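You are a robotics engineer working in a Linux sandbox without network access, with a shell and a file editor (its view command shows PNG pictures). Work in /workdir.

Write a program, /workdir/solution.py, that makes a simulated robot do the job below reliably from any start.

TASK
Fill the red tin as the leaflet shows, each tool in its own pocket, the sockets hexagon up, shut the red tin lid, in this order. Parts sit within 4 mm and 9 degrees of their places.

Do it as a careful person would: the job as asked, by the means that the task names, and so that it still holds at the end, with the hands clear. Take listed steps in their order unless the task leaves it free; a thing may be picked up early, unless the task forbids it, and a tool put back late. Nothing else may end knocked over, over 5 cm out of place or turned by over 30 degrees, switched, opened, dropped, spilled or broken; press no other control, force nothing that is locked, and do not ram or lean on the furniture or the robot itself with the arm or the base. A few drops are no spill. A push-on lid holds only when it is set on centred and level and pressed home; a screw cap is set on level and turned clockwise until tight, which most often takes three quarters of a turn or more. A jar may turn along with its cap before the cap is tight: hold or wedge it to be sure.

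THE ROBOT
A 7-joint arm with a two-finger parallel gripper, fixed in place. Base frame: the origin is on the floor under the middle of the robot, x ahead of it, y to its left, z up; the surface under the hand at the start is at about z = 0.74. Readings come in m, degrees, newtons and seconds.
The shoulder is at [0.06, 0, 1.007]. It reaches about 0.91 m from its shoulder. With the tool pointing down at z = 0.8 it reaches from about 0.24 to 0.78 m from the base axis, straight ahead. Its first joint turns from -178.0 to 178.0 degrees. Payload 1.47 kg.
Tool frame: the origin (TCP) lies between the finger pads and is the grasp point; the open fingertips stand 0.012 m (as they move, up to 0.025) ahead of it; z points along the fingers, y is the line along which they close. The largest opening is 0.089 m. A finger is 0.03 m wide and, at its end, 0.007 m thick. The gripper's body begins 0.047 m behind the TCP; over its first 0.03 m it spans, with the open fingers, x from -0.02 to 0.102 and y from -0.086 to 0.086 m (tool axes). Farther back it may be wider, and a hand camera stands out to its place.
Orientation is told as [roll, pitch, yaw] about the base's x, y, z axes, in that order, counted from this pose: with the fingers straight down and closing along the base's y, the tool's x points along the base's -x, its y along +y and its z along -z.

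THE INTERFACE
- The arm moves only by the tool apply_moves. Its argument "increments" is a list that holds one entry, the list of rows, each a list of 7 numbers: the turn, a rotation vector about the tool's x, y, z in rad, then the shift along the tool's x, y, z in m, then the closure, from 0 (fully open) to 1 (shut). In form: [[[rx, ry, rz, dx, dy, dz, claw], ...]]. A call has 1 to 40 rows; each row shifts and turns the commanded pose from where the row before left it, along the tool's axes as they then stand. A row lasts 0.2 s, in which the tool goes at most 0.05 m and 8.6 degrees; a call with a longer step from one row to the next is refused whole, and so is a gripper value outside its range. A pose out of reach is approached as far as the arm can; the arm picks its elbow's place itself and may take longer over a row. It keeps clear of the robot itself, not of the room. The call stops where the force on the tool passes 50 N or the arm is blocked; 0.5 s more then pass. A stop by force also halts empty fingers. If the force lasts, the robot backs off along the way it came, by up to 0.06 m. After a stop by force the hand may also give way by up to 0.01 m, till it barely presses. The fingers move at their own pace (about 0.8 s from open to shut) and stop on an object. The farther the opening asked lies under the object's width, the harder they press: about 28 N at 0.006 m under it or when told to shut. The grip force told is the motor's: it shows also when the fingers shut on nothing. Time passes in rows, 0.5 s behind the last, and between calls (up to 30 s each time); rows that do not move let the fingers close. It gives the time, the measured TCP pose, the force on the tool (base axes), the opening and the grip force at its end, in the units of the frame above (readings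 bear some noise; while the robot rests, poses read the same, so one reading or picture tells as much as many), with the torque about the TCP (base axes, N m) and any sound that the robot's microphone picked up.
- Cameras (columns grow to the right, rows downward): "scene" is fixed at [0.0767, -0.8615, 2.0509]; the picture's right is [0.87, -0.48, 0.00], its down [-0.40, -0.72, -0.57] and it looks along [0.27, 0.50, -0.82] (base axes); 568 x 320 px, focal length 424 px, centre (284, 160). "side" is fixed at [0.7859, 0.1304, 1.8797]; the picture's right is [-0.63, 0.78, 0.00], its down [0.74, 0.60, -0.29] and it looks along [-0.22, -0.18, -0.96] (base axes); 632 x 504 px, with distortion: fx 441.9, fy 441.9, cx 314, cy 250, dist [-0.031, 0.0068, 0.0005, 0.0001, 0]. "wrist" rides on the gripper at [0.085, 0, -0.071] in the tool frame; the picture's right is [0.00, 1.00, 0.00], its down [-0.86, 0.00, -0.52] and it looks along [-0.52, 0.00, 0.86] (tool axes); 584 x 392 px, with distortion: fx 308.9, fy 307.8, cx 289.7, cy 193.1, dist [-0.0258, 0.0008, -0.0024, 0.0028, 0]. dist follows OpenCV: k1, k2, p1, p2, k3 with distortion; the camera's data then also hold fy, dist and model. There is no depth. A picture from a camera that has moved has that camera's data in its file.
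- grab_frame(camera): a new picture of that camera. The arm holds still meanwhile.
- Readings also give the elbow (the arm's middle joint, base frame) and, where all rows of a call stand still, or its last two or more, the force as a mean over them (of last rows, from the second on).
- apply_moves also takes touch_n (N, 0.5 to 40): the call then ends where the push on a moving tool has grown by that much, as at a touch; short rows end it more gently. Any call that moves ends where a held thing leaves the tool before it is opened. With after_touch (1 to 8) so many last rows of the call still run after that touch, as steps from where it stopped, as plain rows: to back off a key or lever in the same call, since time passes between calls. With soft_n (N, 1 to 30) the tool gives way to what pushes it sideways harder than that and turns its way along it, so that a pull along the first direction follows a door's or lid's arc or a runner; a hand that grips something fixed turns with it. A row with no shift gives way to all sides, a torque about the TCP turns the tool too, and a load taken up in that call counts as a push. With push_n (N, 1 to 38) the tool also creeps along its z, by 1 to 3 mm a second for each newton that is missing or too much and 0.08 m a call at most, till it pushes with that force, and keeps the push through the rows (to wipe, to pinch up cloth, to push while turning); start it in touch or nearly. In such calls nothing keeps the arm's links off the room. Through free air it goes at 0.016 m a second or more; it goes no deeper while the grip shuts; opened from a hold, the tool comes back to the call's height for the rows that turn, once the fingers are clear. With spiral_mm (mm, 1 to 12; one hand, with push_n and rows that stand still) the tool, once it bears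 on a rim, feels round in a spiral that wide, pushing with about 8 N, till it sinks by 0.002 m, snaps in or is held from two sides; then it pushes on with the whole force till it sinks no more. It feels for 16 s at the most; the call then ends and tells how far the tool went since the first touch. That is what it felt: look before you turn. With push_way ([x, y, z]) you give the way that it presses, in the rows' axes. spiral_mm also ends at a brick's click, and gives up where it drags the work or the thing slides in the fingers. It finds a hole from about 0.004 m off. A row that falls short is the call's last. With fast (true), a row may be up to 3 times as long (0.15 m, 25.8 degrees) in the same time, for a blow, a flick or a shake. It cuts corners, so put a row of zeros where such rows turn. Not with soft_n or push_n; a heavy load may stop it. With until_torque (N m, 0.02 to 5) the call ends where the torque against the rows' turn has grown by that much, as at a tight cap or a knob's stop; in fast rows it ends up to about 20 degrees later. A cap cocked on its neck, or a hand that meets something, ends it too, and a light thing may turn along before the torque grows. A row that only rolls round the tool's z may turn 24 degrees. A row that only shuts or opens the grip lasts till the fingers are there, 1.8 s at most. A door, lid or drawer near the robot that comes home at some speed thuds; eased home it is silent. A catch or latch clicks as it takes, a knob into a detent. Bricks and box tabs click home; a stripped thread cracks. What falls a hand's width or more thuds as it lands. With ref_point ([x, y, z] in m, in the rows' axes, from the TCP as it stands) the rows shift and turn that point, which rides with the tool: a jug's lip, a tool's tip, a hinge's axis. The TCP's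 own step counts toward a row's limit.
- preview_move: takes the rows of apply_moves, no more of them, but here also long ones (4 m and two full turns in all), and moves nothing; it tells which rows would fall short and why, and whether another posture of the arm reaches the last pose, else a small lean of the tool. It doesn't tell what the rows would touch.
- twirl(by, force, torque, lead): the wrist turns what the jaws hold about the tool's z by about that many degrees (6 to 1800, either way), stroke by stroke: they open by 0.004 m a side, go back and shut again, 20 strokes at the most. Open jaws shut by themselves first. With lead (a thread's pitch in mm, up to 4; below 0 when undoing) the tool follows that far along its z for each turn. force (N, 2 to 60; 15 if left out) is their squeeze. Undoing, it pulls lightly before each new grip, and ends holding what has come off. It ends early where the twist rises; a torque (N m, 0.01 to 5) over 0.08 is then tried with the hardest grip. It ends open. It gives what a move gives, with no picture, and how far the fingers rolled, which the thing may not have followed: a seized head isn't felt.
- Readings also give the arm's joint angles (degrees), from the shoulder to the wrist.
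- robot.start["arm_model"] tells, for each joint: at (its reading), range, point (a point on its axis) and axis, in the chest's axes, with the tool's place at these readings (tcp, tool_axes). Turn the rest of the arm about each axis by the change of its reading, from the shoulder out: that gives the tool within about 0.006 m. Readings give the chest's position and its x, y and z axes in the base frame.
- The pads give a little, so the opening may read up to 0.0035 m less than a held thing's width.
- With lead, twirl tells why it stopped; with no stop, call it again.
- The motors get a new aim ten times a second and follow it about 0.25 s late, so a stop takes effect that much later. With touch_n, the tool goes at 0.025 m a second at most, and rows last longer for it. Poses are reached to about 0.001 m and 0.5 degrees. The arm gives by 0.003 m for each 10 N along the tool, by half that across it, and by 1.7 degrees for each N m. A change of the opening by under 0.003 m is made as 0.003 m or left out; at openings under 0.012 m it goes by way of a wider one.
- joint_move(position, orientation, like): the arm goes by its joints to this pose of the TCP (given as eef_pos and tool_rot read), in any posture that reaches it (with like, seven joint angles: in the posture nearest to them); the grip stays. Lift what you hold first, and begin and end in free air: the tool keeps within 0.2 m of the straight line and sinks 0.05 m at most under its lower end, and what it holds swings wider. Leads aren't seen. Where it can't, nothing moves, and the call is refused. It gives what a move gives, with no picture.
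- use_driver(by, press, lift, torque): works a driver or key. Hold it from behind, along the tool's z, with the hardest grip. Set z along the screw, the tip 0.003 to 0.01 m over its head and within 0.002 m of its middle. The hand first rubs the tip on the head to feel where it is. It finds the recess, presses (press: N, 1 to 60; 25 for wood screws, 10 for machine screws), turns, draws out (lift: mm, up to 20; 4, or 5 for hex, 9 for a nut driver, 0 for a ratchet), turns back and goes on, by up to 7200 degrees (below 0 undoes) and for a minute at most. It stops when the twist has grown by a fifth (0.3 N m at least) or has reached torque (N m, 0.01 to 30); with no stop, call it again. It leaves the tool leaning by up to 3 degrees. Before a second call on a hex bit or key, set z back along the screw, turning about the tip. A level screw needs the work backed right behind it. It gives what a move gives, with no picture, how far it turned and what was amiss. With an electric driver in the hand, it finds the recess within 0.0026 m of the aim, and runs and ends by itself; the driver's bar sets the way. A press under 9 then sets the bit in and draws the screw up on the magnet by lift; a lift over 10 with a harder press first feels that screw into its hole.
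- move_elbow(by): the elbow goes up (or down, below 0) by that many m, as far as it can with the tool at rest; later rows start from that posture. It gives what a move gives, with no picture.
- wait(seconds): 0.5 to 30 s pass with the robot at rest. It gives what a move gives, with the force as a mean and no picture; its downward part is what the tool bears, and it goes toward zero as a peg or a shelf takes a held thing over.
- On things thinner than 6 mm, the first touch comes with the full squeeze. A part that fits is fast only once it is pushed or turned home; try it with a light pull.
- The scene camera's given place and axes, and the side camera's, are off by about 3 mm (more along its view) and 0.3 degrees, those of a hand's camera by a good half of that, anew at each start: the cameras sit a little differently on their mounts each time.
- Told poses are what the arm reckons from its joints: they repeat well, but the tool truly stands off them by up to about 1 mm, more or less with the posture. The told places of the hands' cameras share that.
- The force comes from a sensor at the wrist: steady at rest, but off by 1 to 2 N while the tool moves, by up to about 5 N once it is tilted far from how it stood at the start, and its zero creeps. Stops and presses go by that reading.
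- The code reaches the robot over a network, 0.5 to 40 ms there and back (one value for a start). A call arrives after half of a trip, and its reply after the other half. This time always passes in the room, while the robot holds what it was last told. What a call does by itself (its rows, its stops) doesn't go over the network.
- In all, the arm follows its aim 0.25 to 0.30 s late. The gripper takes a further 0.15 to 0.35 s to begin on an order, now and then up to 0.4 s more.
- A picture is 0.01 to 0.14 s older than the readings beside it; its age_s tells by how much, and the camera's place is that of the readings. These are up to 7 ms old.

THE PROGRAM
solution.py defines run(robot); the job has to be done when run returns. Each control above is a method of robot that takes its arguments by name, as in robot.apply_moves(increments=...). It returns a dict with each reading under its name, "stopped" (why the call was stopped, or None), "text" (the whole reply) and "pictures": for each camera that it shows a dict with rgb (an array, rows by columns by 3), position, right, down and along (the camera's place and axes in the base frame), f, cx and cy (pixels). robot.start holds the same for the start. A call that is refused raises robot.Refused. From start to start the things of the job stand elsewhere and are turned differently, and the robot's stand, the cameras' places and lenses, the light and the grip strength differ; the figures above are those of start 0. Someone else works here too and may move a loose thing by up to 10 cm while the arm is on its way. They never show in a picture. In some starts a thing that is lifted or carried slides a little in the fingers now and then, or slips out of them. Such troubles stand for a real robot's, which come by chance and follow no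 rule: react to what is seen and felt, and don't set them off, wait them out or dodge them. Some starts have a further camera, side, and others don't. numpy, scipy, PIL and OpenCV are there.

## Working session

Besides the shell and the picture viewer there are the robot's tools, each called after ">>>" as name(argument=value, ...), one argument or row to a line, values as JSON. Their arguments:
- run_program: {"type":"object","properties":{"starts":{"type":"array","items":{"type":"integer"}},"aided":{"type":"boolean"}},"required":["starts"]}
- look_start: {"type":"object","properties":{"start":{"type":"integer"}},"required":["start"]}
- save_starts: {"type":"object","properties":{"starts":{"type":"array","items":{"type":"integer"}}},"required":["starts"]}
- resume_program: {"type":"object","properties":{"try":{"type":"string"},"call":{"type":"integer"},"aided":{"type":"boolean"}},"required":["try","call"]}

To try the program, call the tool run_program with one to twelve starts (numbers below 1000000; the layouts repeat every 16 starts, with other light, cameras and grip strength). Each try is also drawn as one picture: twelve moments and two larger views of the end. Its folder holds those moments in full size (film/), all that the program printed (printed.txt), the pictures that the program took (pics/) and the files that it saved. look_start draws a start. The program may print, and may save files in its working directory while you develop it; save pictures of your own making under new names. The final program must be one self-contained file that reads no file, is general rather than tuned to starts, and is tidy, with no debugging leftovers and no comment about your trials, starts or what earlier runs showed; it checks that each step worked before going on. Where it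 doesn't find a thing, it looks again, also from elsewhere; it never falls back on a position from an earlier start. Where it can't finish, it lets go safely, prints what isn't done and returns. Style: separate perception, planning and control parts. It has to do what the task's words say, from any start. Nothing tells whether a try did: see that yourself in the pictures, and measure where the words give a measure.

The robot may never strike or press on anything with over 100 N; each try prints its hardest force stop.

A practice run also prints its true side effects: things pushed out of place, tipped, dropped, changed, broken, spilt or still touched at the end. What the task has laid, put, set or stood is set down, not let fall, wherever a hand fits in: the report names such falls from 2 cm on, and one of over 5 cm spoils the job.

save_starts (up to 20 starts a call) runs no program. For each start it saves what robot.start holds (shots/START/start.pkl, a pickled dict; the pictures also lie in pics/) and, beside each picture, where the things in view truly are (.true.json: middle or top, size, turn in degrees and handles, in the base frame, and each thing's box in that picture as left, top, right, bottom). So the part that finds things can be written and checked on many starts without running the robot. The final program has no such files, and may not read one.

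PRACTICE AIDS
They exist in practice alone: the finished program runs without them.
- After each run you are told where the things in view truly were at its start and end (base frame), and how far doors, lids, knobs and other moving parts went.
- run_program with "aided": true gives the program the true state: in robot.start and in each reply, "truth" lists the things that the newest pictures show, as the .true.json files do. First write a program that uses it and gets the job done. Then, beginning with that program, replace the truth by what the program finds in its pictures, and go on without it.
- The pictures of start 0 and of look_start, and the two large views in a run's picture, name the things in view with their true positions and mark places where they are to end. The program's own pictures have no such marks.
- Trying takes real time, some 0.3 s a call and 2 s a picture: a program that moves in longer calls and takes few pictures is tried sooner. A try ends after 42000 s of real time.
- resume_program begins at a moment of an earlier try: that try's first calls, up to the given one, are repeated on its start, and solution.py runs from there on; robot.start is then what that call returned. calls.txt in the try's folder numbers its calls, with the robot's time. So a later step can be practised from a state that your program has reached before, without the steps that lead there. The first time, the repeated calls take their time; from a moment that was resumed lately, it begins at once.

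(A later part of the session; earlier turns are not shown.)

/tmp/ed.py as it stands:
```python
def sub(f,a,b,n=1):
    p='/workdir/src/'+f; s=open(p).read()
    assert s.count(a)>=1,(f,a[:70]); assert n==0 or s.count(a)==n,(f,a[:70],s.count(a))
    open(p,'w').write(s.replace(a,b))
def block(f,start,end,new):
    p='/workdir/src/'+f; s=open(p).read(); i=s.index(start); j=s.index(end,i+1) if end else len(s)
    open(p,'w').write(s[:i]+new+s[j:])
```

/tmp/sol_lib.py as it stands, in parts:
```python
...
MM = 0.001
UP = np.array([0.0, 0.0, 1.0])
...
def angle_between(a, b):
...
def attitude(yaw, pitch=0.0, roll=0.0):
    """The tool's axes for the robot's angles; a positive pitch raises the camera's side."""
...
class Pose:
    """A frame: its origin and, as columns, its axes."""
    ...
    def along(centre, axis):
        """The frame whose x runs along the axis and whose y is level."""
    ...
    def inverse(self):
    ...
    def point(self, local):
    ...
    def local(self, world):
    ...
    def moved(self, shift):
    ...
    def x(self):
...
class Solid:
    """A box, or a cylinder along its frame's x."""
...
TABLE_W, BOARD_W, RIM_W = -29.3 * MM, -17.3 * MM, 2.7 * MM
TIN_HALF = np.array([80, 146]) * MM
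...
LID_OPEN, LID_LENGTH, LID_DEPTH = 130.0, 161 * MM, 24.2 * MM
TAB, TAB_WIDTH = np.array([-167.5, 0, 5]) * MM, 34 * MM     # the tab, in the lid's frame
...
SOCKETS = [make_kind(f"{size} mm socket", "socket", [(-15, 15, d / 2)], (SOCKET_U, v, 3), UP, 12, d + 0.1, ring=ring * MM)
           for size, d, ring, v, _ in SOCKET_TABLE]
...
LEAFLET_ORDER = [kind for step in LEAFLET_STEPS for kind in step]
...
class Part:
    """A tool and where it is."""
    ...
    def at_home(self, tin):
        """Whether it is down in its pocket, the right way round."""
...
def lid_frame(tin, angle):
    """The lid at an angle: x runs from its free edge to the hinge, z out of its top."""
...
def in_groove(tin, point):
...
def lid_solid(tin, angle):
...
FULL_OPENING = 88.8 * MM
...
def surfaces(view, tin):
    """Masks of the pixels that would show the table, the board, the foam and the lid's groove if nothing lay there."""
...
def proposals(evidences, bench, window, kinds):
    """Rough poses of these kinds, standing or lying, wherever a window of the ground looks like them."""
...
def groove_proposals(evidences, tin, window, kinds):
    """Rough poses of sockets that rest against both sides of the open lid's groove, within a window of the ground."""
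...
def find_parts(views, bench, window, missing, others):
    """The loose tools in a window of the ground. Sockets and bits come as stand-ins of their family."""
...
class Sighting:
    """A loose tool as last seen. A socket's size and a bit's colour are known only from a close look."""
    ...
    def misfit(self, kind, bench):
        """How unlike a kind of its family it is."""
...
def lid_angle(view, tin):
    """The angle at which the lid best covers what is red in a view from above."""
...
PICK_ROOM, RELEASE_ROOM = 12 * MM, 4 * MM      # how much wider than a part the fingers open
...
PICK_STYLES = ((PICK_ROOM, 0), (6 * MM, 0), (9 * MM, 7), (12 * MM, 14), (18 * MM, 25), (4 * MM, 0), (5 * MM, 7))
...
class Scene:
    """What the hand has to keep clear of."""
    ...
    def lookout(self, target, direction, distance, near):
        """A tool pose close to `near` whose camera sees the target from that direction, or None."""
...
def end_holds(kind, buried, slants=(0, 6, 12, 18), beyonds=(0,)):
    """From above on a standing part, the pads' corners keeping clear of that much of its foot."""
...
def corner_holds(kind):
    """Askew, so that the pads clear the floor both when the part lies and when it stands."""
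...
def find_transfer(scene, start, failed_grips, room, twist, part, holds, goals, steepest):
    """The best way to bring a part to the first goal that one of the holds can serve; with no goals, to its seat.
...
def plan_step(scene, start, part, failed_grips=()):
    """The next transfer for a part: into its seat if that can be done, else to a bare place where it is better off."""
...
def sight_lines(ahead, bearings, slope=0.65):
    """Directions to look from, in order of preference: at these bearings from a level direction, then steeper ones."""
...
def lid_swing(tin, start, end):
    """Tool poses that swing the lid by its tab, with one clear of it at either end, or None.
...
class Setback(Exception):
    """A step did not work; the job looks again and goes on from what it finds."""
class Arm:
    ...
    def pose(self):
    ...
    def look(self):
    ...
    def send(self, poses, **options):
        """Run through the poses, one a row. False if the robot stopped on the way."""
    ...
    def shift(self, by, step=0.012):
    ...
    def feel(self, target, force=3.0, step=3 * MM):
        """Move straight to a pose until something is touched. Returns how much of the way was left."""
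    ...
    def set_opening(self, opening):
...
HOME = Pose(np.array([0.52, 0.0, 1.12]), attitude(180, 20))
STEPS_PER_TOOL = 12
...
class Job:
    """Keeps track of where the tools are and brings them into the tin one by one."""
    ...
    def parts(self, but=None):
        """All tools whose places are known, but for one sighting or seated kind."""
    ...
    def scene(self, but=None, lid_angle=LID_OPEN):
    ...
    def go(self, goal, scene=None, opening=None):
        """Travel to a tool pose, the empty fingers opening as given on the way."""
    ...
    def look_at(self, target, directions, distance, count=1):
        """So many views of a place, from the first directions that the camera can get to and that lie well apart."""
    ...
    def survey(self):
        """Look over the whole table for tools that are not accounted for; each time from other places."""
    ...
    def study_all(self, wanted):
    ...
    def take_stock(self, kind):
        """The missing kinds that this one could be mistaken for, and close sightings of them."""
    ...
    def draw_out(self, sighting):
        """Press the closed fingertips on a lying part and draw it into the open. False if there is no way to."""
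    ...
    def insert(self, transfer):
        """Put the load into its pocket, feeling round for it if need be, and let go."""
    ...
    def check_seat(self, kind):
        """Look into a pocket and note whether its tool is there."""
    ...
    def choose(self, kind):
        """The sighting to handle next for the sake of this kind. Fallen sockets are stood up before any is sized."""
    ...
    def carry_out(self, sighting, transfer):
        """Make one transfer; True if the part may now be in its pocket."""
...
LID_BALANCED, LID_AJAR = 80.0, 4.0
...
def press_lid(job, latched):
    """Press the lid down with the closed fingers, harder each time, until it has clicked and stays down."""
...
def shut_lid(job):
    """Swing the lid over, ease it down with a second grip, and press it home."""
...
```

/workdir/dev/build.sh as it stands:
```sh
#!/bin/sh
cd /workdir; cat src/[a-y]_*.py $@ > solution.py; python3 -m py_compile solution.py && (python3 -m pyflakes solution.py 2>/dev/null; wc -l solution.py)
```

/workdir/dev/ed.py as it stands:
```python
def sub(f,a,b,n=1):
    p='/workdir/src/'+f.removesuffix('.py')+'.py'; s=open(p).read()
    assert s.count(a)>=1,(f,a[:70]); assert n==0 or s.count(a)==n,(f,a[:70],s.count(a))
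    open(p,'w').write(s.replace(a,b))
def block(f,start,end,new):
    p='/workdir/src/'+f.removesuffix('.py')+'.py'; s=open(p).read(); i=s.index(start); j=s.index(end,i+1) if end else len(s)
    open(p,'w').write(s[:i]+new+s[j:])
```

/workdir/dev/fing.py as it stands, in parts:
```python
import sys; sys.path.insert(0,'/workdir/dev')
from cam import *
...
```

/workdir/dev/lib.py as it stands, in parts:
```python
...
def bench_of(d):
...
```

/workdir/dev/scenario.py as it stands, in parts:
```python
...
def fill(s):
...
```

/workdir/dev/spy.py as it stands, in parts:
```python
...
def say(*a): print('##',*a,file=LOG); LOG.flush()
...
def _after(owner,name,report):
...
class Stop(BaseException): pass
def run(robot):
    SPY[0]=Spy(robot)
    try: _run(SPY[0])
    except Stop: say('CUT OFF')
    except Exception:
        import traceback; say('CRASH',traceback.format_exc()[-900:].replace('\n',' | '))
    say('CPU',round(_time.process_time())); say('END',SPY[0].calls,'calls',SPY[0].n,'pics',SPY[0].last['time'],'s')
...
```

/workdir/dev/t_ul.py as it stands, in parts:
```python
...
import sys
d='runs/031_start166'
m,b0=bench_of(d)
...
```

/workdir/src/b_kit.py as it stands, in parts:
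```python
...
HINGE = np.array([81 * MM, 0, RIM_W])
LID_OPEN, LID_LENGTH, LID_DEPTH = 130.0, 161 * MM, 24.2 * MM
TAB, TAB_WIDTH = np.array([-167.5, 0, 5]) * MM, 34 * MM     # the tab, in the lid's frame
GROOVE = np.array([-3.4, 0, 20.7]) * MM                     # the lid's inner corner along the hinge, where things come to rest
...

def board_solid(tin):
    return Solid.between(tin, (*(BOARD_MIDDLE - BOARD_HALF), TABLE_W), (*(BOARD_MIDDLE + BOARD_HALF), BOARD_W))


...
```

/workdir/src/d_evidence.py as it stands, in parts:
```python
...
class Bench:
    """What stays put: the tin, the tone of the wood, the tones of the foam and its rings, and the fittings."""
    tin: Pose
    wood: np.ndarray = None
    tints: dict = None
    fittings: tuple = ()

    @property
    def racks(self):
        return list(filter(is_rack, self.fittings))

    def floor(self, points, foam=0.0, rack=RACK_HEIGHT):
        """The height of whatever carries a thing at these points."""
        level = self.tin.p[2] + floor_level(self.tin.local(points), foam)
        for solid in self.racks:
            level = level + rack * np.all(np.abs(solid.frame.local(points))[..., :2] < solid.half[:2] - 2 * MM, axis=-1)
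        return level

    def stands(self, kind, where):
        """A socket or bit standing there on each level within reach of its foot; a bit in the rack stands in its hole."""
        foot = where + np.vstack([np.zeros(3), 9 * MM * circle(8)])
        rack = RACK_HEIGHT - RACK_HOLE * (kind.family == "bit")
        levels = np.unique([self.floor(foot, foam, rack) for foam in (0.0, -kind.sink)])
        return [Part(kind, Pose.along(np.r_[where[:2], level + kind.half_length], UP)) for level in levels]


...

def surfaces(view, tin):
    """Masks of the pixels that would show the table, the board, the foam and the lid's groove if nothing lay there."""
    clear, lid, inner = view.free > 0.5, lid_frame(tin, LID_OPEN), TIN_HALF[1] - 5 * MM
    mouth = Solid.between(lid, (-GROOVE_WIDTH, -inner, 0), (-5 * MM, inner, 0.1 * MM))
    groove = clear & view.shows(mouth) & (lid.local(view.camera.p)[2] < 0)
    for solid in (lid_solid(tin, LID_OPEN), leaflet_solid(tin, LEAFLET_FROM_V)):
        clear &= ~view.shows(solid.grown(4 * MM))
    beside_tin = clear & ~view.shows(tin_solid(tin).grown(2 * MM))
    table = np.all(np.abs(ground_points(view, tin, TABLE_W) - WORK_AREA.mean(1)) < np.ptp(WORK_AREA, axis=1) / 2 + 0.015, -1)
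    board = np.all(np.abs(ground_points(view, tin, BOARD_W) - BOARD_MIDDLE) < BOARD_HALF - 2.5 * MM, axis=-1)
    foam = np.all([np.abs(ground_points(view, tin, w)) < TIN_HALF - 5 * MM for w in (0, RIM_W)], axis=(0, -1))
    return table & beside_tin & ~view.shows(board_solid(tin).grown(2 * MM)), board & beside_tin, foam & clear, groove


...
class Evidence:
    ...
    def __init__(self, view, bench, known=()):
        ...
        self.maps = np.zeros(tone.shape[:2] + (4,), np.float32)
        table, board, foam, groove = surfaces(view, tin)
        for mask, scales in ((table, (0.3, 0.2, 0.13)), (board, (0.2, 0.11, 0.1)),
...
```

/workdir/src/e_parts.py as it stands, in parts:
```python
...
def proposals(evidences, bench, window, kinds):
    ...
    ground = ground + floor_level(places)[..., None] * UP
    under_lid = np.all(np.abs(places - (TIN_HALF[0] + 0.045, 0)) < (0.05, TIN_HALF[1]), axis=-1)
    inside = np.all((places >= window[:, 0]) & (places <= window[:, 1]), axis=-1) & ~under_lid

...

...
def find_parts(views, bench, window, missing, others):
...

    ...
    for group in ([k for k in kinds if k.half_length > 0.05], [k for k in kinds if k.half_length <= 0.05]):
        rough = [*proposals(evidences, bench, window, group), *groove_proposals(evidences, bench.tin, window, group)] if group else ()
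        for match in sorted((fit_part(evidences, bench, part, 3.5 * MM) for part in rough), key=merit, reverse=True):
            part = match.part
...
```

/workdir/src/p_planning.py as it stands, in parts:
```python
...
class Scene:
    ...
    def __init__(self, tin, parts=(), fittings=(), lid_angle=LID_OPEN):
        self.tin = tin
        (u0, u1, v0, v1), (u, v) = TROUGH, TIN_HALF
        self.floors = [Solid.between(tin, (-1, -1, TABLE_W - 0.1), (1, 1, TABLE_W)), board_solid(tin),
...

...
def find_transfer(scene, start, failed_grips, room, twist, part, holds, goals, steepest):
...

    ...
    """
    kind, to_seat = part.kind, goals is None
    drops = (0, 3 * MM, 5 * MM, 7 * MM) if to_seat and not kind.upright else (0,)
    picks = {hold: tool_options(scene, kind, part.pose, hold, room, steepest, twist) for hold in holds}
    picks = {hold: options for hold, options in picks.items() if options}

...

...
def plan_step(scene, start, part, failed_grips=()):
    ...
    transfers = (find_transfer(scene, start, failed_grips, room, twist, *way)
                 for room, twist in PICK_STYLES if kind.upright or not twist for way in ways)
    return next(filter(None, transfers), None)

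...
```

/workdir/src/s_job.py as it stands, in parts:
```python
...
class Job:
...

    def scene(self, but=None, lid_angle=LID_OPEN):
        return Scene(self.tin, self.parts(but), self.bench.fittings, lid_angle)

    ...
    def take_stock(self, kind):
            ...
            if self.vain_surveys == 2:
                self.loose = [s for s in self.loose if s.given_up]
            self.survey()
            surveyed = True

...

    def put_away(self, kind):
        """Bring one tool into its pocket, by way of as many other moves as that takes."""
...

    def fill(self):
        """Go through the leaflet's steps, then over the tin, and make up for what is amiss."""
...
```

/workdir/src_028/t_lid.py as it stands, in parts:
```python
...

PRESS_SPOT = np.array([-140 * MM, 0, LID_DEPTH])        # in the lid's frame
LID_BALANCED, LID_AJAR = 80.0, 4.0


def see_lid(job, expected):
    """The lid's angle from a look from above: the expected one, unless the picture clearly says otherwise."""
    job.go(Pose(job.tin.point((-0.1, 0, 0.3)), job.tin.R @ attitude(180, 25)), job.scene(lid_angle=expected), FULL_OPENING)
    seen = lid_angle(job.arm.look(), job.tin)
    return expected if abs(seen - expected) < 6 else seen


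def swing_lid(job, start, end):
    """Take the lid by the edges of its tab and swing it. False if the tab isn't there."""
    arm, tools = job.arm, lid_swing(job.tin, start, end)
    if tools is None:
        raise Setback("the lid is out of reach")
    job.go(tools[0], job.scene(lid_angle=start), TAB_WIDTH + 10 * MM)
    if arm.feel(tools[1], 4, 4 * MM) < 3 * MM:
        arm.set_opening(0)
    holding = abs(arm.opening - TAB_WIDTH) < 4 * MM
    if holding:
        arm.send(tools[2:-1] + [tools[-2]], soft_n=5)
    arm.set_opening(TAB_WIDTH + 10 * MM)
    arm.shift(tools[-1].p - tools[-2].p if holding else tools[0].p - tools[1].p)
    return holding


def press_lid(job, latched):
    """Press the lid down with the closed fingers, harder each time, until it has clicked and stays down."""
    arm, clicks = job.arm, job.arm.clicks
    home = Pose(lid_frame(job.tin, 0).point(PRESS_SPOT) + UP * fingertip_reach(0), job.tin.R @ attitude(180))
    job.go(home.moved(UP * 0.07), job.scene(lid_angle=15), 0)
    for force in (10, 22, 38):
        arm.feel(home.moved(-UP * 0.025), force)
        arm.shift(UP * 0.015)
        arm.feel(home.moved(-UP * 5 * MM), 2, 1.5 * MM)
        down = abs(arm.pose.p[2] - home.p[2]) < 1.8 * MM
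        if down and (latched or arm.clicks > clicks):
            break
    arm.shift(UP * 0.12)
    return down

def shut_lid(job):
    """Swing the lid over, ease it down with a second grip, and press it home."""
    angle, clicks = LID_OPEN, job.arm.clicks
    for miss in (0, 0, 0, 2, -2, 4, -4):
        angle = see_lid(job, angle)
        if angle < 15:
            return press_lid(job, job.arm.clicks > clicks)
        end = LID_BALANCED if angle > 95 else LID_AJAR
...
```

```bash
cd /workdir && cat src/f_details.py; grep -n -i 'lid' src/c_views.py; grep -h -A4 -i 'swing_lid\|lid_angle' runs/031_start167/log.txt | cut -c1-200 | head -40
```

```text
# ======================================================================================
# Perception: which tool it is, and which way up
# ======================================================================================

SHANK_SHADE = np.array([-0.55, 0.15, 0.05])      # the tone of a bit's side less that of its ring
CLEAR_RIM = 0.15                                 # the least contrast of a standing socket's upper edge


@dataclass(frozen=True)
class Rim:
    """The upper edge of a standing socket."""
    centre: np.ndarray
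    axis: np.ndarray
    radius: float
    contrast: float = 0.0

    @staticmethod
    def of(socket):
        axis = socket.pose.x * np.sign(socket.pose.x[2])
        return Rim(socket.pose.p + socket.kind.half_length * axis, axis, socket.kind.radius)

    def socket(self):
        kind = min(SOCKETS, key=lambda kind: abs(kind.radius - 0.2 * MM - self.radius))
        return Part(kind, Pose.along(self.centre - kind.half_length * self.axis, self.axis))


def fit_rim(views, rim, shift, rise=0.0, tilt=0.0, grow=0.0):
    """The circle near the given one that is brightest just inside and darkest just outside."""
    frame = Pose.along(rim.centre, rim.axis)
    ring = circle(48)[:, :2] @ frame.R[:, 1:].T

    def tilted(changes):
        return Rotation.from_rotvec(changes[:, 3:5] @ frame.R[:, 1:].T).as_matrix()

    def rate(changes):
        spokes, total, seen = ring @ tilted(changes).transpose(0, 2, 1), 0, 1e-3
        for view in views:
            band = max(0.9 * np.linalg.norm(view.camera.p - rim.centre) / view.focal[0], 0.4 * MM)
            inner, outer = (view.at(view.grey, rim.centre + changes[:, None, :3] + spokes * (rim.radius + changes[:, None, 5:] + side))
                            for side in (-band, band))
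            clear = view.at(view.free, rim.centre + rim.radius * ring) > 0.5
            step = (inner - outer) / (inner + outer + 60)
            total, seen = total + (step / np.sqrt(np.abs(step) + 0.05)) @ clear, seen + clear.sum()
        return total / seen

    best = climb(rate, np.array([shift, shift, rise, np.radians(tilt), np.radians(tilt), grow]), rounds=14)[None]
    return Rim(rim.centre + best[0, :3], tilted(best)[0] @ rim.axis, rim.radius + best[0, 5], rate(best)[0])


def find_rim(views, socket):
    """The rim of a socket that stands about there, upright unless it clearly leans or is raised."""
    rough = Rim.of(socket)
    upright = max((fit_rim(views, replace(rough, radius=rough.radius + more), 1.2 * MM, grow=0.8 * MM)
                   for more in (-1.5 * MM, 0, 1.5 * MM)), key=lambda rim: rim.contrast)
    leaning = max((fit_rim(views, replace(upright, centre=upright.centre + UP * rise), 1.2 * MM, 2 * MM, 10, 0.6 * MM)
                   for rise in (-4 * MM, 0, 4 * MM)), key=lambda rim: rim.contrast)
    for _ in range(2):
        leaning = fit_rim(views, leaning, 1 * MM, 1.5 * MM, 8, 0.5 * MM)
    if leaning.contrast < 1.25 * upright.contrast or angle_between(leaning.axis, UP) > 32:
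        return upright
    return leaning if angle_between(leaning.axis, UP) > 6 else replace(leaning, axis=UP)


def ring_size(view, rim):
    """The diameter of the bright ring on a socket's top, and the weight that this reading deserves.

    The ring is hard to measure where it mirrors the dark hand.
    """
    step = 0.1 * MM
    spokes = circle(48)[:, :2] @ Pose.along(rim.centre, rim.axis).R[:, 1:].T
    spokes = spokes[view.at(view.free, rim.centre + rim.radius * spokes) > 0.5]
    if len(spokes) < 16:
        return 2 * rim.radius - 2 * MM, (3 * MM) ** -2
    radii = rim.radius - 0.9 * MM + np.arange(-40, 41) * step
    grey = view.at(view.grey, rim.centre + spokes[:, None] * radii[:, None])
    blur = 1.2 * np.linalg.norm(view.camera.p - rim.centre) / view.focal[0] / step
    ridge = -ndimage.gaussian_filter1d(grey, blur, axis=1, order=2) * blur ** 2
    peak = 27 + ridge.mean(axis=0)[27:54].argmax()
    clarity = np.percentile(ridge[:, peak] / (grey[:, peak] + 30), 25)
    return 2 * radii[peak], (0.15 * MM + 0.9 * MM * max(1 - clarity / 0.075, 0) ** 1.5) ** -2


def fit_lying(evidences, bench, socket):
    """A socket on its side that fits the evidence about as well as this standing one, or None."""
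    middle = socket.pose.p + UP * (socket.kind.radius - socket.kind.half_length)
    best = max((fit_part(evidences, bench, Part(socket.kind, Pose.along(middle, axis)), 2.5 * MM) for axis in circle(12)[:6]),
               key=lambda match: match.score)
    return best.part if best.quality > Match.of(evidences, socket).quality - 0.1 else None


def near_side(view, part, radius, along, around):
    """Points on the side of a part that faces the camera; rows go round it, columns along it."""
    facing = unit(part.pose.local(view.camera.p) * (0, 1, 1))
    spokes = np.outer(np.cos(np.radians(around)), facing) + np.outer(np.sin(np.radians(around)), np.cross(facing, (1, 0, 0)))
    return part.pose.point(radius * spokes[:, None] + np.outer(along, (1, 0, 0)))


def hexagon_ahead(views, socket):
    """Above zero if the socket's axis points to its hexagon: its number is printed on that half."""
    along, votes = np.arange(-13, 13.1, 0.25) * MM, []
    half = (along > 1.4 * MM) & (along < 7.6 * MM)
    for view in views:
        points = near_side(view, socket, socket.kind.radius - 0.3 * MM, along, np.linspace(-55, 55, 31))
        if view.at(view.free, points).min() > 0.5 and 15 < angle_between(socket.pose.x, view.camera.p - socket.pose.p) < 165:
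            detail = np.abs(ndimage.gaussian_filter1d(np.log(view.at(view.grey, points) + 25), 2.5, axis=1, order=1))
            votes.append(np.log((detail[:, half].mean() + 1e-3) / (detail[:, half[::-1]].mean() + 1e-3)))
    return np.mean(votes) if votes else 0.0


def shank_tint(views, bit):
    """The tone of a bit's painted shank."""
    tones = [view.at(view.tone, near_side(view, bit, 3.2 * MM, np.linspace(-2.5, 2.5, 5) * MM, np.linspace(-30, 30, 5)))
             for view in views]
    return np.median(np.reshape(tones, (-1, 3)), axis=0)


def tint_gap(a, b):
    return np.linalg.norm((a - b) / (0.8, 0.25, 0.1))


@dataclass(eq=False)
class Sighting:
    """A loose tool as last seen. A socket's size and a bit's colour are known only from a close look."""
    part: Part
    studied: bool = False
    out_of_reach: bool = False
    failed_grips: list = field(default_factory=list)
    rings: list = field(default_factory=list)       # readings of a socket's ring, with their weights
    tint: np.ndarray = None

    @property
    def given_up(self):
        return self.out_of_reach or len(self.failed_grips) >= 4

    def misfit(self, kind, bench):
        """How unlike a kind of its family it is."""
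        if kind.family == "bit":
            return tint_gap(self.tint, bench.tints[kind.colour] + SHANK_SHADE) ** 2
        if kind.family == "socket":
            sizes, weights = np.transpose(self.rings + [(self.part.kind.ring, (2.5 * MM) ** -2)])
            return np.sum(np.log1p((sizes - kind.ring) ** 2 * weights / 4))
        return float(self.part.kind is not kind)


def identify(sightings, kinds, bench):
    """The sighting for each kind, so that the whole family fits best."""
    misfits = np.array([[sighting.misfit(kind, bench) + 3 * sighting.given_up for sighting in sightings] for kind in kinds])
    return {kinds[row]: sightings[column] for row, column in zip(*linear_sum_assignment(misfits))}


def study(views, bench, place, missing, others):
    """The tool that close views show at about this place, or None."""
    found = find_parts(views, bench, bench.tin.local(place)[:2, None] + (-0.016, 0.016), missing, others)
    if not found:
        return None
    evidences = [Evidence(view, bench, others) for view in views]
    part = min(found, key=lambda match: np.linalg.norm((match.part.pose.p - place)[:2])).part
    part = fit_part(evidences, bench, part, 1.5 * MM).part
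    if part.kind.family == "bit":
        return Sighting(part, studied=True, tint=shank_tint(views, part))
    if part.kind.family != "socket":
        return Sighting(part, studied=True)
    if part.standing:
        rim = find_rim(views, part)
        if rim.contrast > CLEAR_RIM and hexagon_ahead(views, rim.socket()) < -0.2:
            return Sighting(rim.socket().reversed(), studied=True)
        laid = None if rim.contrast > CLEAR_RIM else fit_lying(evidences, bench, part)
        if laid is None:
            return Sighting(rim.socket(), studied=True, rings=[ring_size(view, rim) for view in views])
        part = laid
    return Sighting(part if hexagon_ahead(views, part) > 0 else part.reversed(), studied=True)


def confirm(view, bench, sighting, others):
    """Whether a last look before the grip still shows a tool in its place; a socket is measured once more."""
    part = sighting.part
    if part.kind.family == "socket" and not part.fallen:
        rim = fit_rim([view], Rim.of(part), 0.7 * MM, grow=0.3 * MM)
        shift = rim.centre - Rim.of(part).centre
        if rim.contrast > CLEAR_RIM and np.linalg.norm(shift) < 2.5 * MM:
            sighting.part = Part(part.kind, part.pose.moved(shift))
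            sighting.rings.append(ring_size(view, rim))
            return True
    match = Match.of([Evidence(view, bench, others)], part)
    return match.quality > 0.4 or match.views < 0.1


def in_its_seat(views, bench, kind, others):
    """Whether close views show this kind of tool where it belongs."""
    seated = Part(kind, bench.tin @ kind.seat)
    if kind.family == "bit":
        tint = shank_tint(views, seated)
        return tint_gap(tint, bench.tints[kind.colour] + SHANK_SHADE) < tint_gap(tint, bench.tints["hole"])
    if kind.family == "socket":
        rim = fit_rim(views, Rim.of(seated), 0.7 * MM, 1 * MM, grow=0.3 * MM)
        return rim.contrast > CLEAR_RIM and np.linalg.norm(rim.centre - Rim.of(seated).centre) < 3.5 * MM
    match = fit_part([Evidence(view, bench, others) for view in views], bench, seated, 2 * MM)
    return match.quality > 0.5 and match.part.at_home(bench.tin)


def lid_angle(view, tin):
    """The angle at which the lid best covers what is red in a view from above."""
    red = soft(view.tone @ (0, 0.5, -2) / 0.8) - 0.5

    def covered(angle):
        return np.sum((red * view.free)[view.shows(lid_solid(tin, angle))])

    rough = max(np.arange(0, LID_OPEN + 1, 5), key=covered)
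    return max(np.clip(rough + np.arange(-4, 5), 0, LID_OPEN), key=covered)


40:        """Paint the outline of a convex solid into a mask."""
64:    def shows(self, solid):
65:        return solid.met_by(self.camera.p, self.rays)
## lid_angle 130.0 
615 move_ 0 {'by': 0.2} t 1134.5 [0.4552, -0.0812, 1.0683] [-0.5, 25.0, 179.5] F [-0.6, -0.7, -0.6] w 0.0889 0.1 [4, -35, -15, 139, -5, 50, -8]  {'out of reach, approached as far as the arm can': 'row
616 apply 1  t 1135.3 [0.4552, -0.0814, 1.0686] [-0.5, 25.0, 179.5] F [-0.7, -0.7, -0.7] w 0.0889 0.1 [4, -35, -15, 139, -5, 50, -8]  
617 apply 1  t 1136.8 [0.4554, -0.0812, 1.0688] [-0.3, 24.9, 179.5] F [-0.4, -1.0, -0.5] w 0.044 0.1 [4, -35, -15, 139, -5, 50, -8]  
618 apply 12  t 1139.8 [0.7671, -0.0822, 0.9424] [0.1, 24.0, 179.9] F [-0.5, -0.3, -0.4] w 0.044 0.1 [4, 34, -15, 84, 16, 40, -17]  
--
## swing_lid True 
624 apply 1  t 1152.3 [0.6071, -0.0816, 0.9905] [0.1, 24.0, 179.8] F [-0.5, -0.9, -0.4] w 0.0436 0.1 [8, 0, -17, 122, 6, 35, -14]  
625 apply 1  t 1154.3 [0.607, -0.0817, 0.9904] [0.1, 24.0, 179.8] F [-0.7, -0.8, -0.3] w 0.0889 0.1 [8, 0, -17, 122, 6, 35, -14]  
626 apply 7  t 1156.2 [0.4556, -0.081, 1.0689] [0.3, 24.8, 179.8] F [-0.2, -0.6, -0.7] w 0.0889 0.0 [3, -34, -14, 139, -5, 50, -8]  
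627 pic 173 shortexte_shutlid
## lid_angle 80.0 
628 apply 1  t 1157.7 [0.4557, -0.0811, 1.0691] [0.3, 24.8, 179.8] F [-0.2, -0.5, -0.6] w 0.0889 0.1 [3, -34, -14, 139, -5, 50, -8]  
629 apply 1  t 1159.1 [0.4557, -0.0811, 1.0691] [0.3, 24.8, 179.8] F [-0.1, -0.3, -0.6] w 0.044 0.2 [3, -34, -14, 139, -5, 50, -8]  
630 apply 7  t 1161.1 [0.5947, -0.0815, 0.9885] [0.4, 0.8, 179.8] F [-0.5, -0.5, -0.3] w 0.044 0.1 [5, 13, -15, 98, 3, 69, -11]  
631 apply 8 {'touch_n': 4} t 1163.2 [0.5994, -0.0817, 0.9586] [0.3, 0.8, 179.8] F [-0.7, -0.6, -0.1] w 0.044 0.1 [5, 15, -15, 101, 4, 64, -11]  
--
## swing_lid True 
636 apply 3  t 1175.3 [0.4287, -0.0822, 0.8223] [0.0, 2.0, -180.0] F [-0.4, -0.6, -0.3] w 0.0436 0.1 [3, -4, -16, 149, -1, 33, -12]  
637 apply 1  t 1176.6 [0.4278, -0.0816, 0.8224] [0.0, 2.0, -179.9] F [-0.2, -0.7, -0.5] w 0.0889 0.1 [3, -4, -16, 149, -1, 33, -12]  
638 apply 10  t 1179.2 [0.4509, -0.0821, 1.0695] [-0.1, 25.8, -179.9] F [-0.6, -0.8, -0.4] w 0.0889 0.0 [1, -36, -13, 140, -3, 49, -10]  
639 pic 174 shortexte_shutlid
## lid_angle 0.0 
640 apply 1  t 1180.7 [0.4509, -0.0821, 1.0693] [-0.1, 25.8, -179.9] F [-0.6, -0.6, -0.4] w 0.0889 0.1 [1, -36, -13, 140, -3, 49, -10]  
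641 apply 1  t 1182.6 [0.4503, -0.0829, 1.0694] [-0.3, 25.9, -180.0] F [-0.1, -0.9, -0.6] w 0.0 17.6 [1, -36, -13, 141, -3, 49, -10]  
642 apply 8  t 1184.8 [0.4961, -0.0811, 0.8902] [-0.2, 0.4, 179.7] F [-0.4, -0.8, -0.3] w 0.0 17.2 [4, 0, -14, 130, 0, 49, -11]  
643 apply 32 {'touch_n': 10} t 1190.6 [0.4967, -0.0813, 0.8204] [-0.2, 0.4, 179.8] F [0.0, -0.4, -0.2] w 0.0 17.3 [3, 9, -14, 134, 4, 38, -13] stopped in row 26: the force on the tool changed by as mu
```

```bash
cd /workdir && cat > dev/t_ul2.py <<'EOF'
from lib import *
import sys
d='runs/031_start166'
m,b0=bench_of(d)
kind=SOCKETS[7]
tin=Pose(np.array([float(sys.argv[1]),float(sys.argv[2]),b0.tin.p[2]]),b0.tin.R)
fit=[Solid(tin@b0.tin.inverse()@f.frame,f.half) for f in b0.fittings]
VS=(0,80,110,130,146)
for ang in (80,):
  print(ang,'  v:',*['%5d'%v for v in VS])
  for u in (132,145,165,190,210):
    row=[]
    for v in VS:
        part=Part(kind,Pose.along(tin.point((u*MM,v*MM,BOARD_W+kind.half_length)),UP))
        sc=Scene(tin,[Part(k,tin@k.seat) for k in SOCKETS[:SOCKETS.index(kind)]],fit,ang)
        t=plan_step(sc,HOME,part)
        lk=sum(sc.lookout(part.pose.p+UP*.01,dd,0.165,HOME) is not None for dd in sight_lines(tin.x,(100,180,-100,45,-45,140,-140,0)))
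        row.append(('    -' if t is None else '%s%3d'%(' S' if t.to_seat else ' V',angle_between(t.pick.z,-UP)))+'/%d'%lk)
    print('u %4d '%u,*row,flush=True)
EOF
(python3 dev/t_ul2.py 0.555 -0.032 > /tmp/a.txt &  python3 dev/t_ul2.py 0.605 -0.082 > /tmp/b.txt; wait); cat /tmp/a.txt /tmp/b.txt
```

```text
Still running in the background as job /tmp/bash_jobs.1000/8f44f89265b7 (pid 15837).
```

```bash
cat /tmp/a.txt /tmp/b.txt; cat /tmp/bash_jobs.1000/8f44f89265b7/stderr
```

```text
80   v:     0    80   110   130   146
u  132      -/6  V 12/7  V 10/8  V  9/9  V  9/10
u  145      -/10  V  9/10  V  9/9  V  9/11  V  9/12
u  165   V 12/13  V  0/13  V  9/13  V  9/13  V  9/14
u  190   V  9/13  V  9/13  V  9/14  V  9/13  V  9/14
u  210   V  9/13  V  9/13  V  9/13  V  9/12  V  9/13
80   v:     0    80   110   130   146
u  132      -/0     -/0     -/4     -/4  V 40/7
u  145      -/1     -/1  V  7/4  V  7/5  V 29/7
u  165      -/3  V  9/3  V  9/6  V  9/11  V  9/11
u  190      -/5  V  9/5  V  9/6  V  9/10  V  9/11
u  210      -/3  V 19/3  V 19/6  V 19/6  V 19/9
```

```bash
cd /workdir && rm -rf src_031 && cp -r src src_031 && cat > /tmp/e1.py <<'EOF'
import sys; sys.path.insert(0,'/workdir/dev')
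from ed import *
# kit
sub('b_kit','''LID_OPEN, LID_LENGTH, LID_DEPTH = 130.0, 161 * MM, 24.2 * MM
''','''LID_OPEN, LID_UPRIGHT, LID_AJAR = 130.0, 80.0, 4.0         # angles at which the lid is left
LID_LENGTH, LID_DEPTH = 161 * MM, 24.2 * MM
BEHIND_LID = np.array([(95, 225), (-160, 160)]) * MM        # u and v limits of the ground that the open lid hangs over
''')
sub('b_kit','''def board_solid(tin):''','''def behind_lid(tin, part):
    place = tin.local(part.pose.p)[:2]
    return np.all((BEHIND_LID[:, 0] < place) & (place < BEHIND_LID[:, 1])) and not in_groove(tin, part.pose.p)


def board_solid(tin):''')
# evidence
sub('d_evidence','''"""What stays put: the tin, the tone of the wood, the tones of the foam and its rings, and the fittings."""''',
 '''"""The setting: the tin, the tone of the wood, the tones of the foam and its rings, the fittings, and the lid's angle."""''')
sub('d_evidence','''    fittings: tuple = ()
''','''    fittings: tuple = ()
    lid: float = LID_OPEN
''')
sub('d_evidence','def surfaces(view, tin):','def surfaces(view, tin, lid_angle=LID_OPEN):')
sub('d_evidence','''    clear, lid, inner = view.free > 0.5, lid_frame(tin, LID_OPEN), TIN_HALF[1] - 5 * MM''','''    clear, lid, inner = view.free > 0.5, lid_frame(tin, lid_angle), TIN_HALF[1] - 5 * MM''')
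sub('d_evidence','''(lid.local(view.camera.p)[2] < 0)
    for solid in (lid_solid(tin, LID_OPEN),''','''(lid.local(view.camera.p)[2] < 0) & (lid_angle == LID_OPEN)
    for solid in (lid_solid(tin, lid_angle),''')
sub('d_evidence','groove = surfaces(view, tin)','groove = surfaces(view, tin, bench.lid)')
sub('e_parts','''< (0.05, TIN_HALF[1]), axis=-1)
''','''< (0.05, TIN_HALF[1]), axis=-1) & (bench.lid == LID_OPEN)
''')
sub('e_parts','''        rough = [*proposals(evidences, bench, window, group), *groove_proposals(evidences, bench.tin, window, group)] if group else ()
''','''        rough = list(proposals(evidences, bench, window, group)) if group else []
        if bench.lid == LID_OPEN:
            rough += groove_proposals(evidences, bench.tin, window, group)
''')
# planning
sub('p_planning','''        self.tin = tin
''','''        self.tin, self.open = tin, lid_angle == LID_OPEN
''')
sub('p_planning','''                 for room, twist in PICK_STYLES if kind.upright or not twist for way in ways)''',
'''                 for room, twist in PICK_STYLES if kind.upright or not twist for way in ways)''')
sub('p_planning','''    kind, to_seat = part.kind, goals is None
    drops''','''    kind, to_seat = part.kind, goals is None
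    if to_seat and not scene.open:
        return None
    drops''')
# job
sub('s_job','''    def scene(self, but=None, lid_angle=LID_OPEN):
        return Scene(self.tin, self.parts(but), self.bench.fittings, lid_angle)''','''    def scene(self, but=None):
        return Scene(self.tin, self.parts(but), self.bench.fittings, self.bench.lid)''')
sub('s_job','''                self.loose = [s for s in self.loose if s.given_up]
            self.survey()''','''                self.loose = [s for s in self.loose if s.given_up]
                self.clear_behind_lid()
            self.survey()''')
block('s_job','    def put_away(self, kind):','    def fill(self):','''    def move_on(self, sighting, part):
        """Make the next move with a part; True if it may now be in its pocket."""
        self.study_all(lambda other: np.linalg.norm(other.pose.p - part.pose.p) < 0.05 and other.kind.upright)
        transfer = plan_step(self.scene(sighting), HOME, part, sighting.failed_grips)
        if not part.standing and (transfer is None or len(sighting.failed_grips) == 2) and self.draw_out(sighting):
            return False
        sighting.out_of_reach = transfer is None
        return transfer is not None and self.carry_out(sighting, transfer)

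    def clear_behind_lid(self):
        """Stand the lid up, bring out the tools that it hid or hemmed in, and lay it back."""
        def hidden(part):
            return behind_lid(self.tin, part)

        if turn_lid(self, LID_UPRIGHT):
            self.loose = [s for s in self.loose if not hidden(s.part)]
            directions = [UP] + sight_lines(self.tin.x, (90, -90, 0), 0.45)
            views = [view for v in (-0.11, 0, 0.11)
                     for view in self.look_at(self.tin.point((0.17, v, BOARD_W)), directions, 0.26, 2)]
            self.loose += [Sighting(match.part) for match in find_parts(views, self.bench, BEHIND_LID, self.missing, self.parts())]
            for _ in range(STEPS_PER_TOOL):
                self.study_all(hidden)
                sighting = next((s for s in self.loose if hidden(s.part) and not s.given_up), None)
                if sighting is not None:
                    self.move_on(sighting, sighting.part)
        if not turn_lid(self, LID_OPEN):
            raise Setback("the lid could not be laid back")

    def put_away(self, kind):
        """Bring one tool into its pocket, by way of as many other moves as that takes."""
        for sighting in self.loose:
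            sighting.out_of_reach = False
        for _ in range(STEPS_PER_TOOL):
            sighting = self.choose(kind)
            if sighting is None or sighting.given_up:
                return
            part = sighting.part if sighting.part.fallen else Part(kind, sighting.part.pose)
            if part.kind is kind and part.at_home(self.tin):
                self.loose.remove(sighting)
                self.seated.add(kind)
                return
            if self.move_on(sighting, part) and self.check_seat(kind):
                return
            if sighting.out_of_reach and behind_lid(self.tin, part):
                self.clear_behind_lid()

''')
block('t_lid','PRESS_SPOT =','def press_lid(job','''PRESS_SPOT = np.array([-140 * MM, 0, LID_DEPTH])        # in the lid's frame


def see_lid(job):
    """The lid's angle from a look from above: the one it was left at, unless the picture clearly says otherwise."""
    job.go(Pose(job.tin.point((-0.1, 0, 0.3)), job.tin.R @ attitude(180, 25)), opening=FULL_OPENING)
    seen = lid_angle(job.arm.look(), job.tin)
    if abs(seen - job.bench.lid) >= 6:
        job.bench = replace(job.bench, lid=seen)
    return job.bench.lid


def swing_lid(job, start, end):
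    """Take the lid by the edges of its tab, if the tab is there, and swing it."""
    arm, tools = job.arm, lid_swing(job.tin, start, end)
    if tools is None:
        raise Setback("the lid is out of reach")
    job.go(tools[0], opening=TAB_WIDTH + 10 * MM)
    if arm.feel(tools[1], 4, 4 * MM) < 3 * MM:
        arm.set_opening(0)
    holding = abs(arm.opening - TAB_WIDTH) < 4 * MM
    if holding:
        arm.send(tools[2:-1] + [tools[-2]], soft_n=5)
        job.bench = replace(job.bench, lid=end)
    arm.set_opening(TAB_WIDTH + 10 * MM)
    arm.shift(tools[-1].p - tools[-2].p if holding else tools[0].p - tools[1].p)


def turn_lid(job, goal):
    """Bring the lid to an angle, with a new grip at the upright if the way is long. False if it does not get there."""
    for miss in (0, 0, 0, 2, -2, 4, -4):
        angle = see_lid(job)
        if angle == goal or max(angle, goal) < 15:
            return True
        with suppress(Setback):
            swing_lid(job, angle + miss, LID_UPRIGHT if abs(angle - goal) > 91 else goal)
    return False


''')
sub('t_lid','job.go(home.moved(UP * 0.07), job.scene(lid_angle=15), 0)','job.go(home.moved(UP * 0.07), opening=0)')
block('t_lid','def shut_lid(job):','def run(robot):','''def shut_lid(job):
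    """Swing the lid over, ease it down and press it home."""
    clicks = job.arm.clicks
    return turn_lid(job, LID_AJAR) and press_lid(job, job.arm.clicks > clicks)


''')
EOF
python3 /tmp/e1.py && dev/build.sh dev/spy.py && grep -n 'LID_BALANCED\|lid_angle=' src/*.py; cat dev/scenario.py | head -50
```

```text
2213 solution.py
src/d_evidence.py:44:def surfaces(view, tin, lid_angle=LID_OPEN):
src/p_planning.py:87:    def __init__(self, tin, parts=(), fittings=(), lid_angle=LID_OPEN):

# ---- development: lay bits in awkward places on purpose, then let the job fetch them
PIC_LIMIT=420
SCEN={-232:[(114,200,270,1),(14,5,90,0),(-20,10,90,0),(112,300,180,1)],
      -132:[(-52,5,90,0),(14,112,90,0),(115,205,270,0),(160,260,270,1)],
      -82:[(-20,105,90,0),(14,112,90,0),(112,260,180,0),(60,366,180,1)],
      -182:[(-52,110,90,0),(14,-33,90,0),(115,200,270,1),(-20,105,90,0)]}
def fill(s):
    s.survey(); arm=s.arm
    for kind,(u,v,yaw,force) in zip(BITS[3:]+BITS[:3],SCEN[min(SCEN,key=lambda y:abs(y-s.tin.p[1]*1e3))]):
        SPY[0].kind=kind.name.replace(' ','')[:9]
        with suppress(Setback):
            sighting=s.choose(kind); t=plan_step(s.scene(sighting),HOME,Part(kind,sighting.part.pose))
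            if not s.pick_up(sighting,t): continue
            for y,pitch in product((yaw,yaw+180),(58,50,42)):
                R=s.tin.R@attitude(y,pitch); c=s.tin.point((u*MM,v*MM,floor_level((u*MM,v*MM))+.016))
                tool=Pose(c-R@s.held.pose.p,R)
                if s.scene().route(arm.aim,tool.moved(UP*.03),[arm.opening],s.held) and posture([tool])[2][0]: break
            s.go(tool.moved(UP*.03)); arm.feel(tool.moved(-UP*.012),TOUCH,2*MM); arm.shift(UP*.001); s.release()
            say('SCENARIO',kind.name,u,v)
        if s.held is not None: s.let_go()
        real=globals()['plan_step']; first=[force]
        def once(sc,st,p,*a):
            if first[0] and not p.standing: first[0]=0; return None
            return real(sc,st,p,*a)
        globals()['plan_step']=once
        s.put_away(kind); globals()['plan_step']=real
        if kind not in s.seated: break
Job.fill=fill
```

```bash
cd /workdir && cat > dev/scen_back.py <<'EOF'

# ---- development: put sockets behind the open lid on purpose, then let the job fetch them
PIC_LIMIT=420
SCEN={0:[(3,172,100,0),(7,166,146.5,0)],1:[(7,170,146.5,0),(5,195,90,1)],2:[(0,165,125,0),(8,150,110,1)],3:[(6,185,135,0),(2,200,60,0)]}
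def fill(s):
    s.survey(); s.take_stock(SOCKETS[0])
    which=int(s.tin.p[0]>0.58)+2*int(s.tin.p[1]>-0.15)
    turn_lid(s,LID_UPRIGHT)
    for i,u,v,flat in SCEN[which]:
        kind=SOCKETS[i]; SPY[0].kind=kind.name.replace(' ','')[:9]
        kinds,sightings=s.take_stock(kind); st=[x for x in sightings if not x.part.fallen and not behind_lid(s.tin,x.part)]
        sighting=min(st,key=lambda x:x.misfit(kind,s.bench)); part=sighting.part; k=part.kind
        goals=[Pose.along(s.tin.point((u*MM,v*MM,BOARD_W+(k.radius if flat else k.half_length))),ax) for ax in ([s.tin.y,-s.tin.y,s.tin.x,-s.tin.x] if flat else [UP])]
        holds=corner_holds(k) if flat else end_holds(k,7*MM,(0,10,20,30,40),(0,-7*MM))
        t=find_transfer(s.scene(sighting),HOME,(),PICK_ROOM,0,part,holds,goals,65)
        if t is None and flat:
            t=find_transfer(s.scene(sighting),HOME,(),PICK_ROOM,0,part,end_holds(k,7*MM,(0,10,20,30,40),(0,-7*MM)),[Pose.along(s.tin.point((u*MM,v*MM,BOARD_W+k.half_length)),UP)],65)
        say('SCENARIO',k.name,u,v,t and t.goal.x)
        if t: s.carry_out(sighting,t)
    turn_lid(s,LID_OPEN); s.loose=[x for x in s.loose if not behind_lid(s.tin,x.part)]
    say('SCENARIO set')
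    for kind in SOCKETS*2:
        if kind not in s.seated: s.put_away(kind)
    say('SCENARIO seated',len(s.seated))
    s.seated=set(LEAFLET_ORDER) if len(s.seated)==9 else s.seated
Job.fill=fill
_after(None,'turn_lid',lambda r,j,g:'%s %s'%(g,r))
EOF
dev/build.sh dev/spy.py dev/scen_back.py
```

```text
2240 solution.py
```

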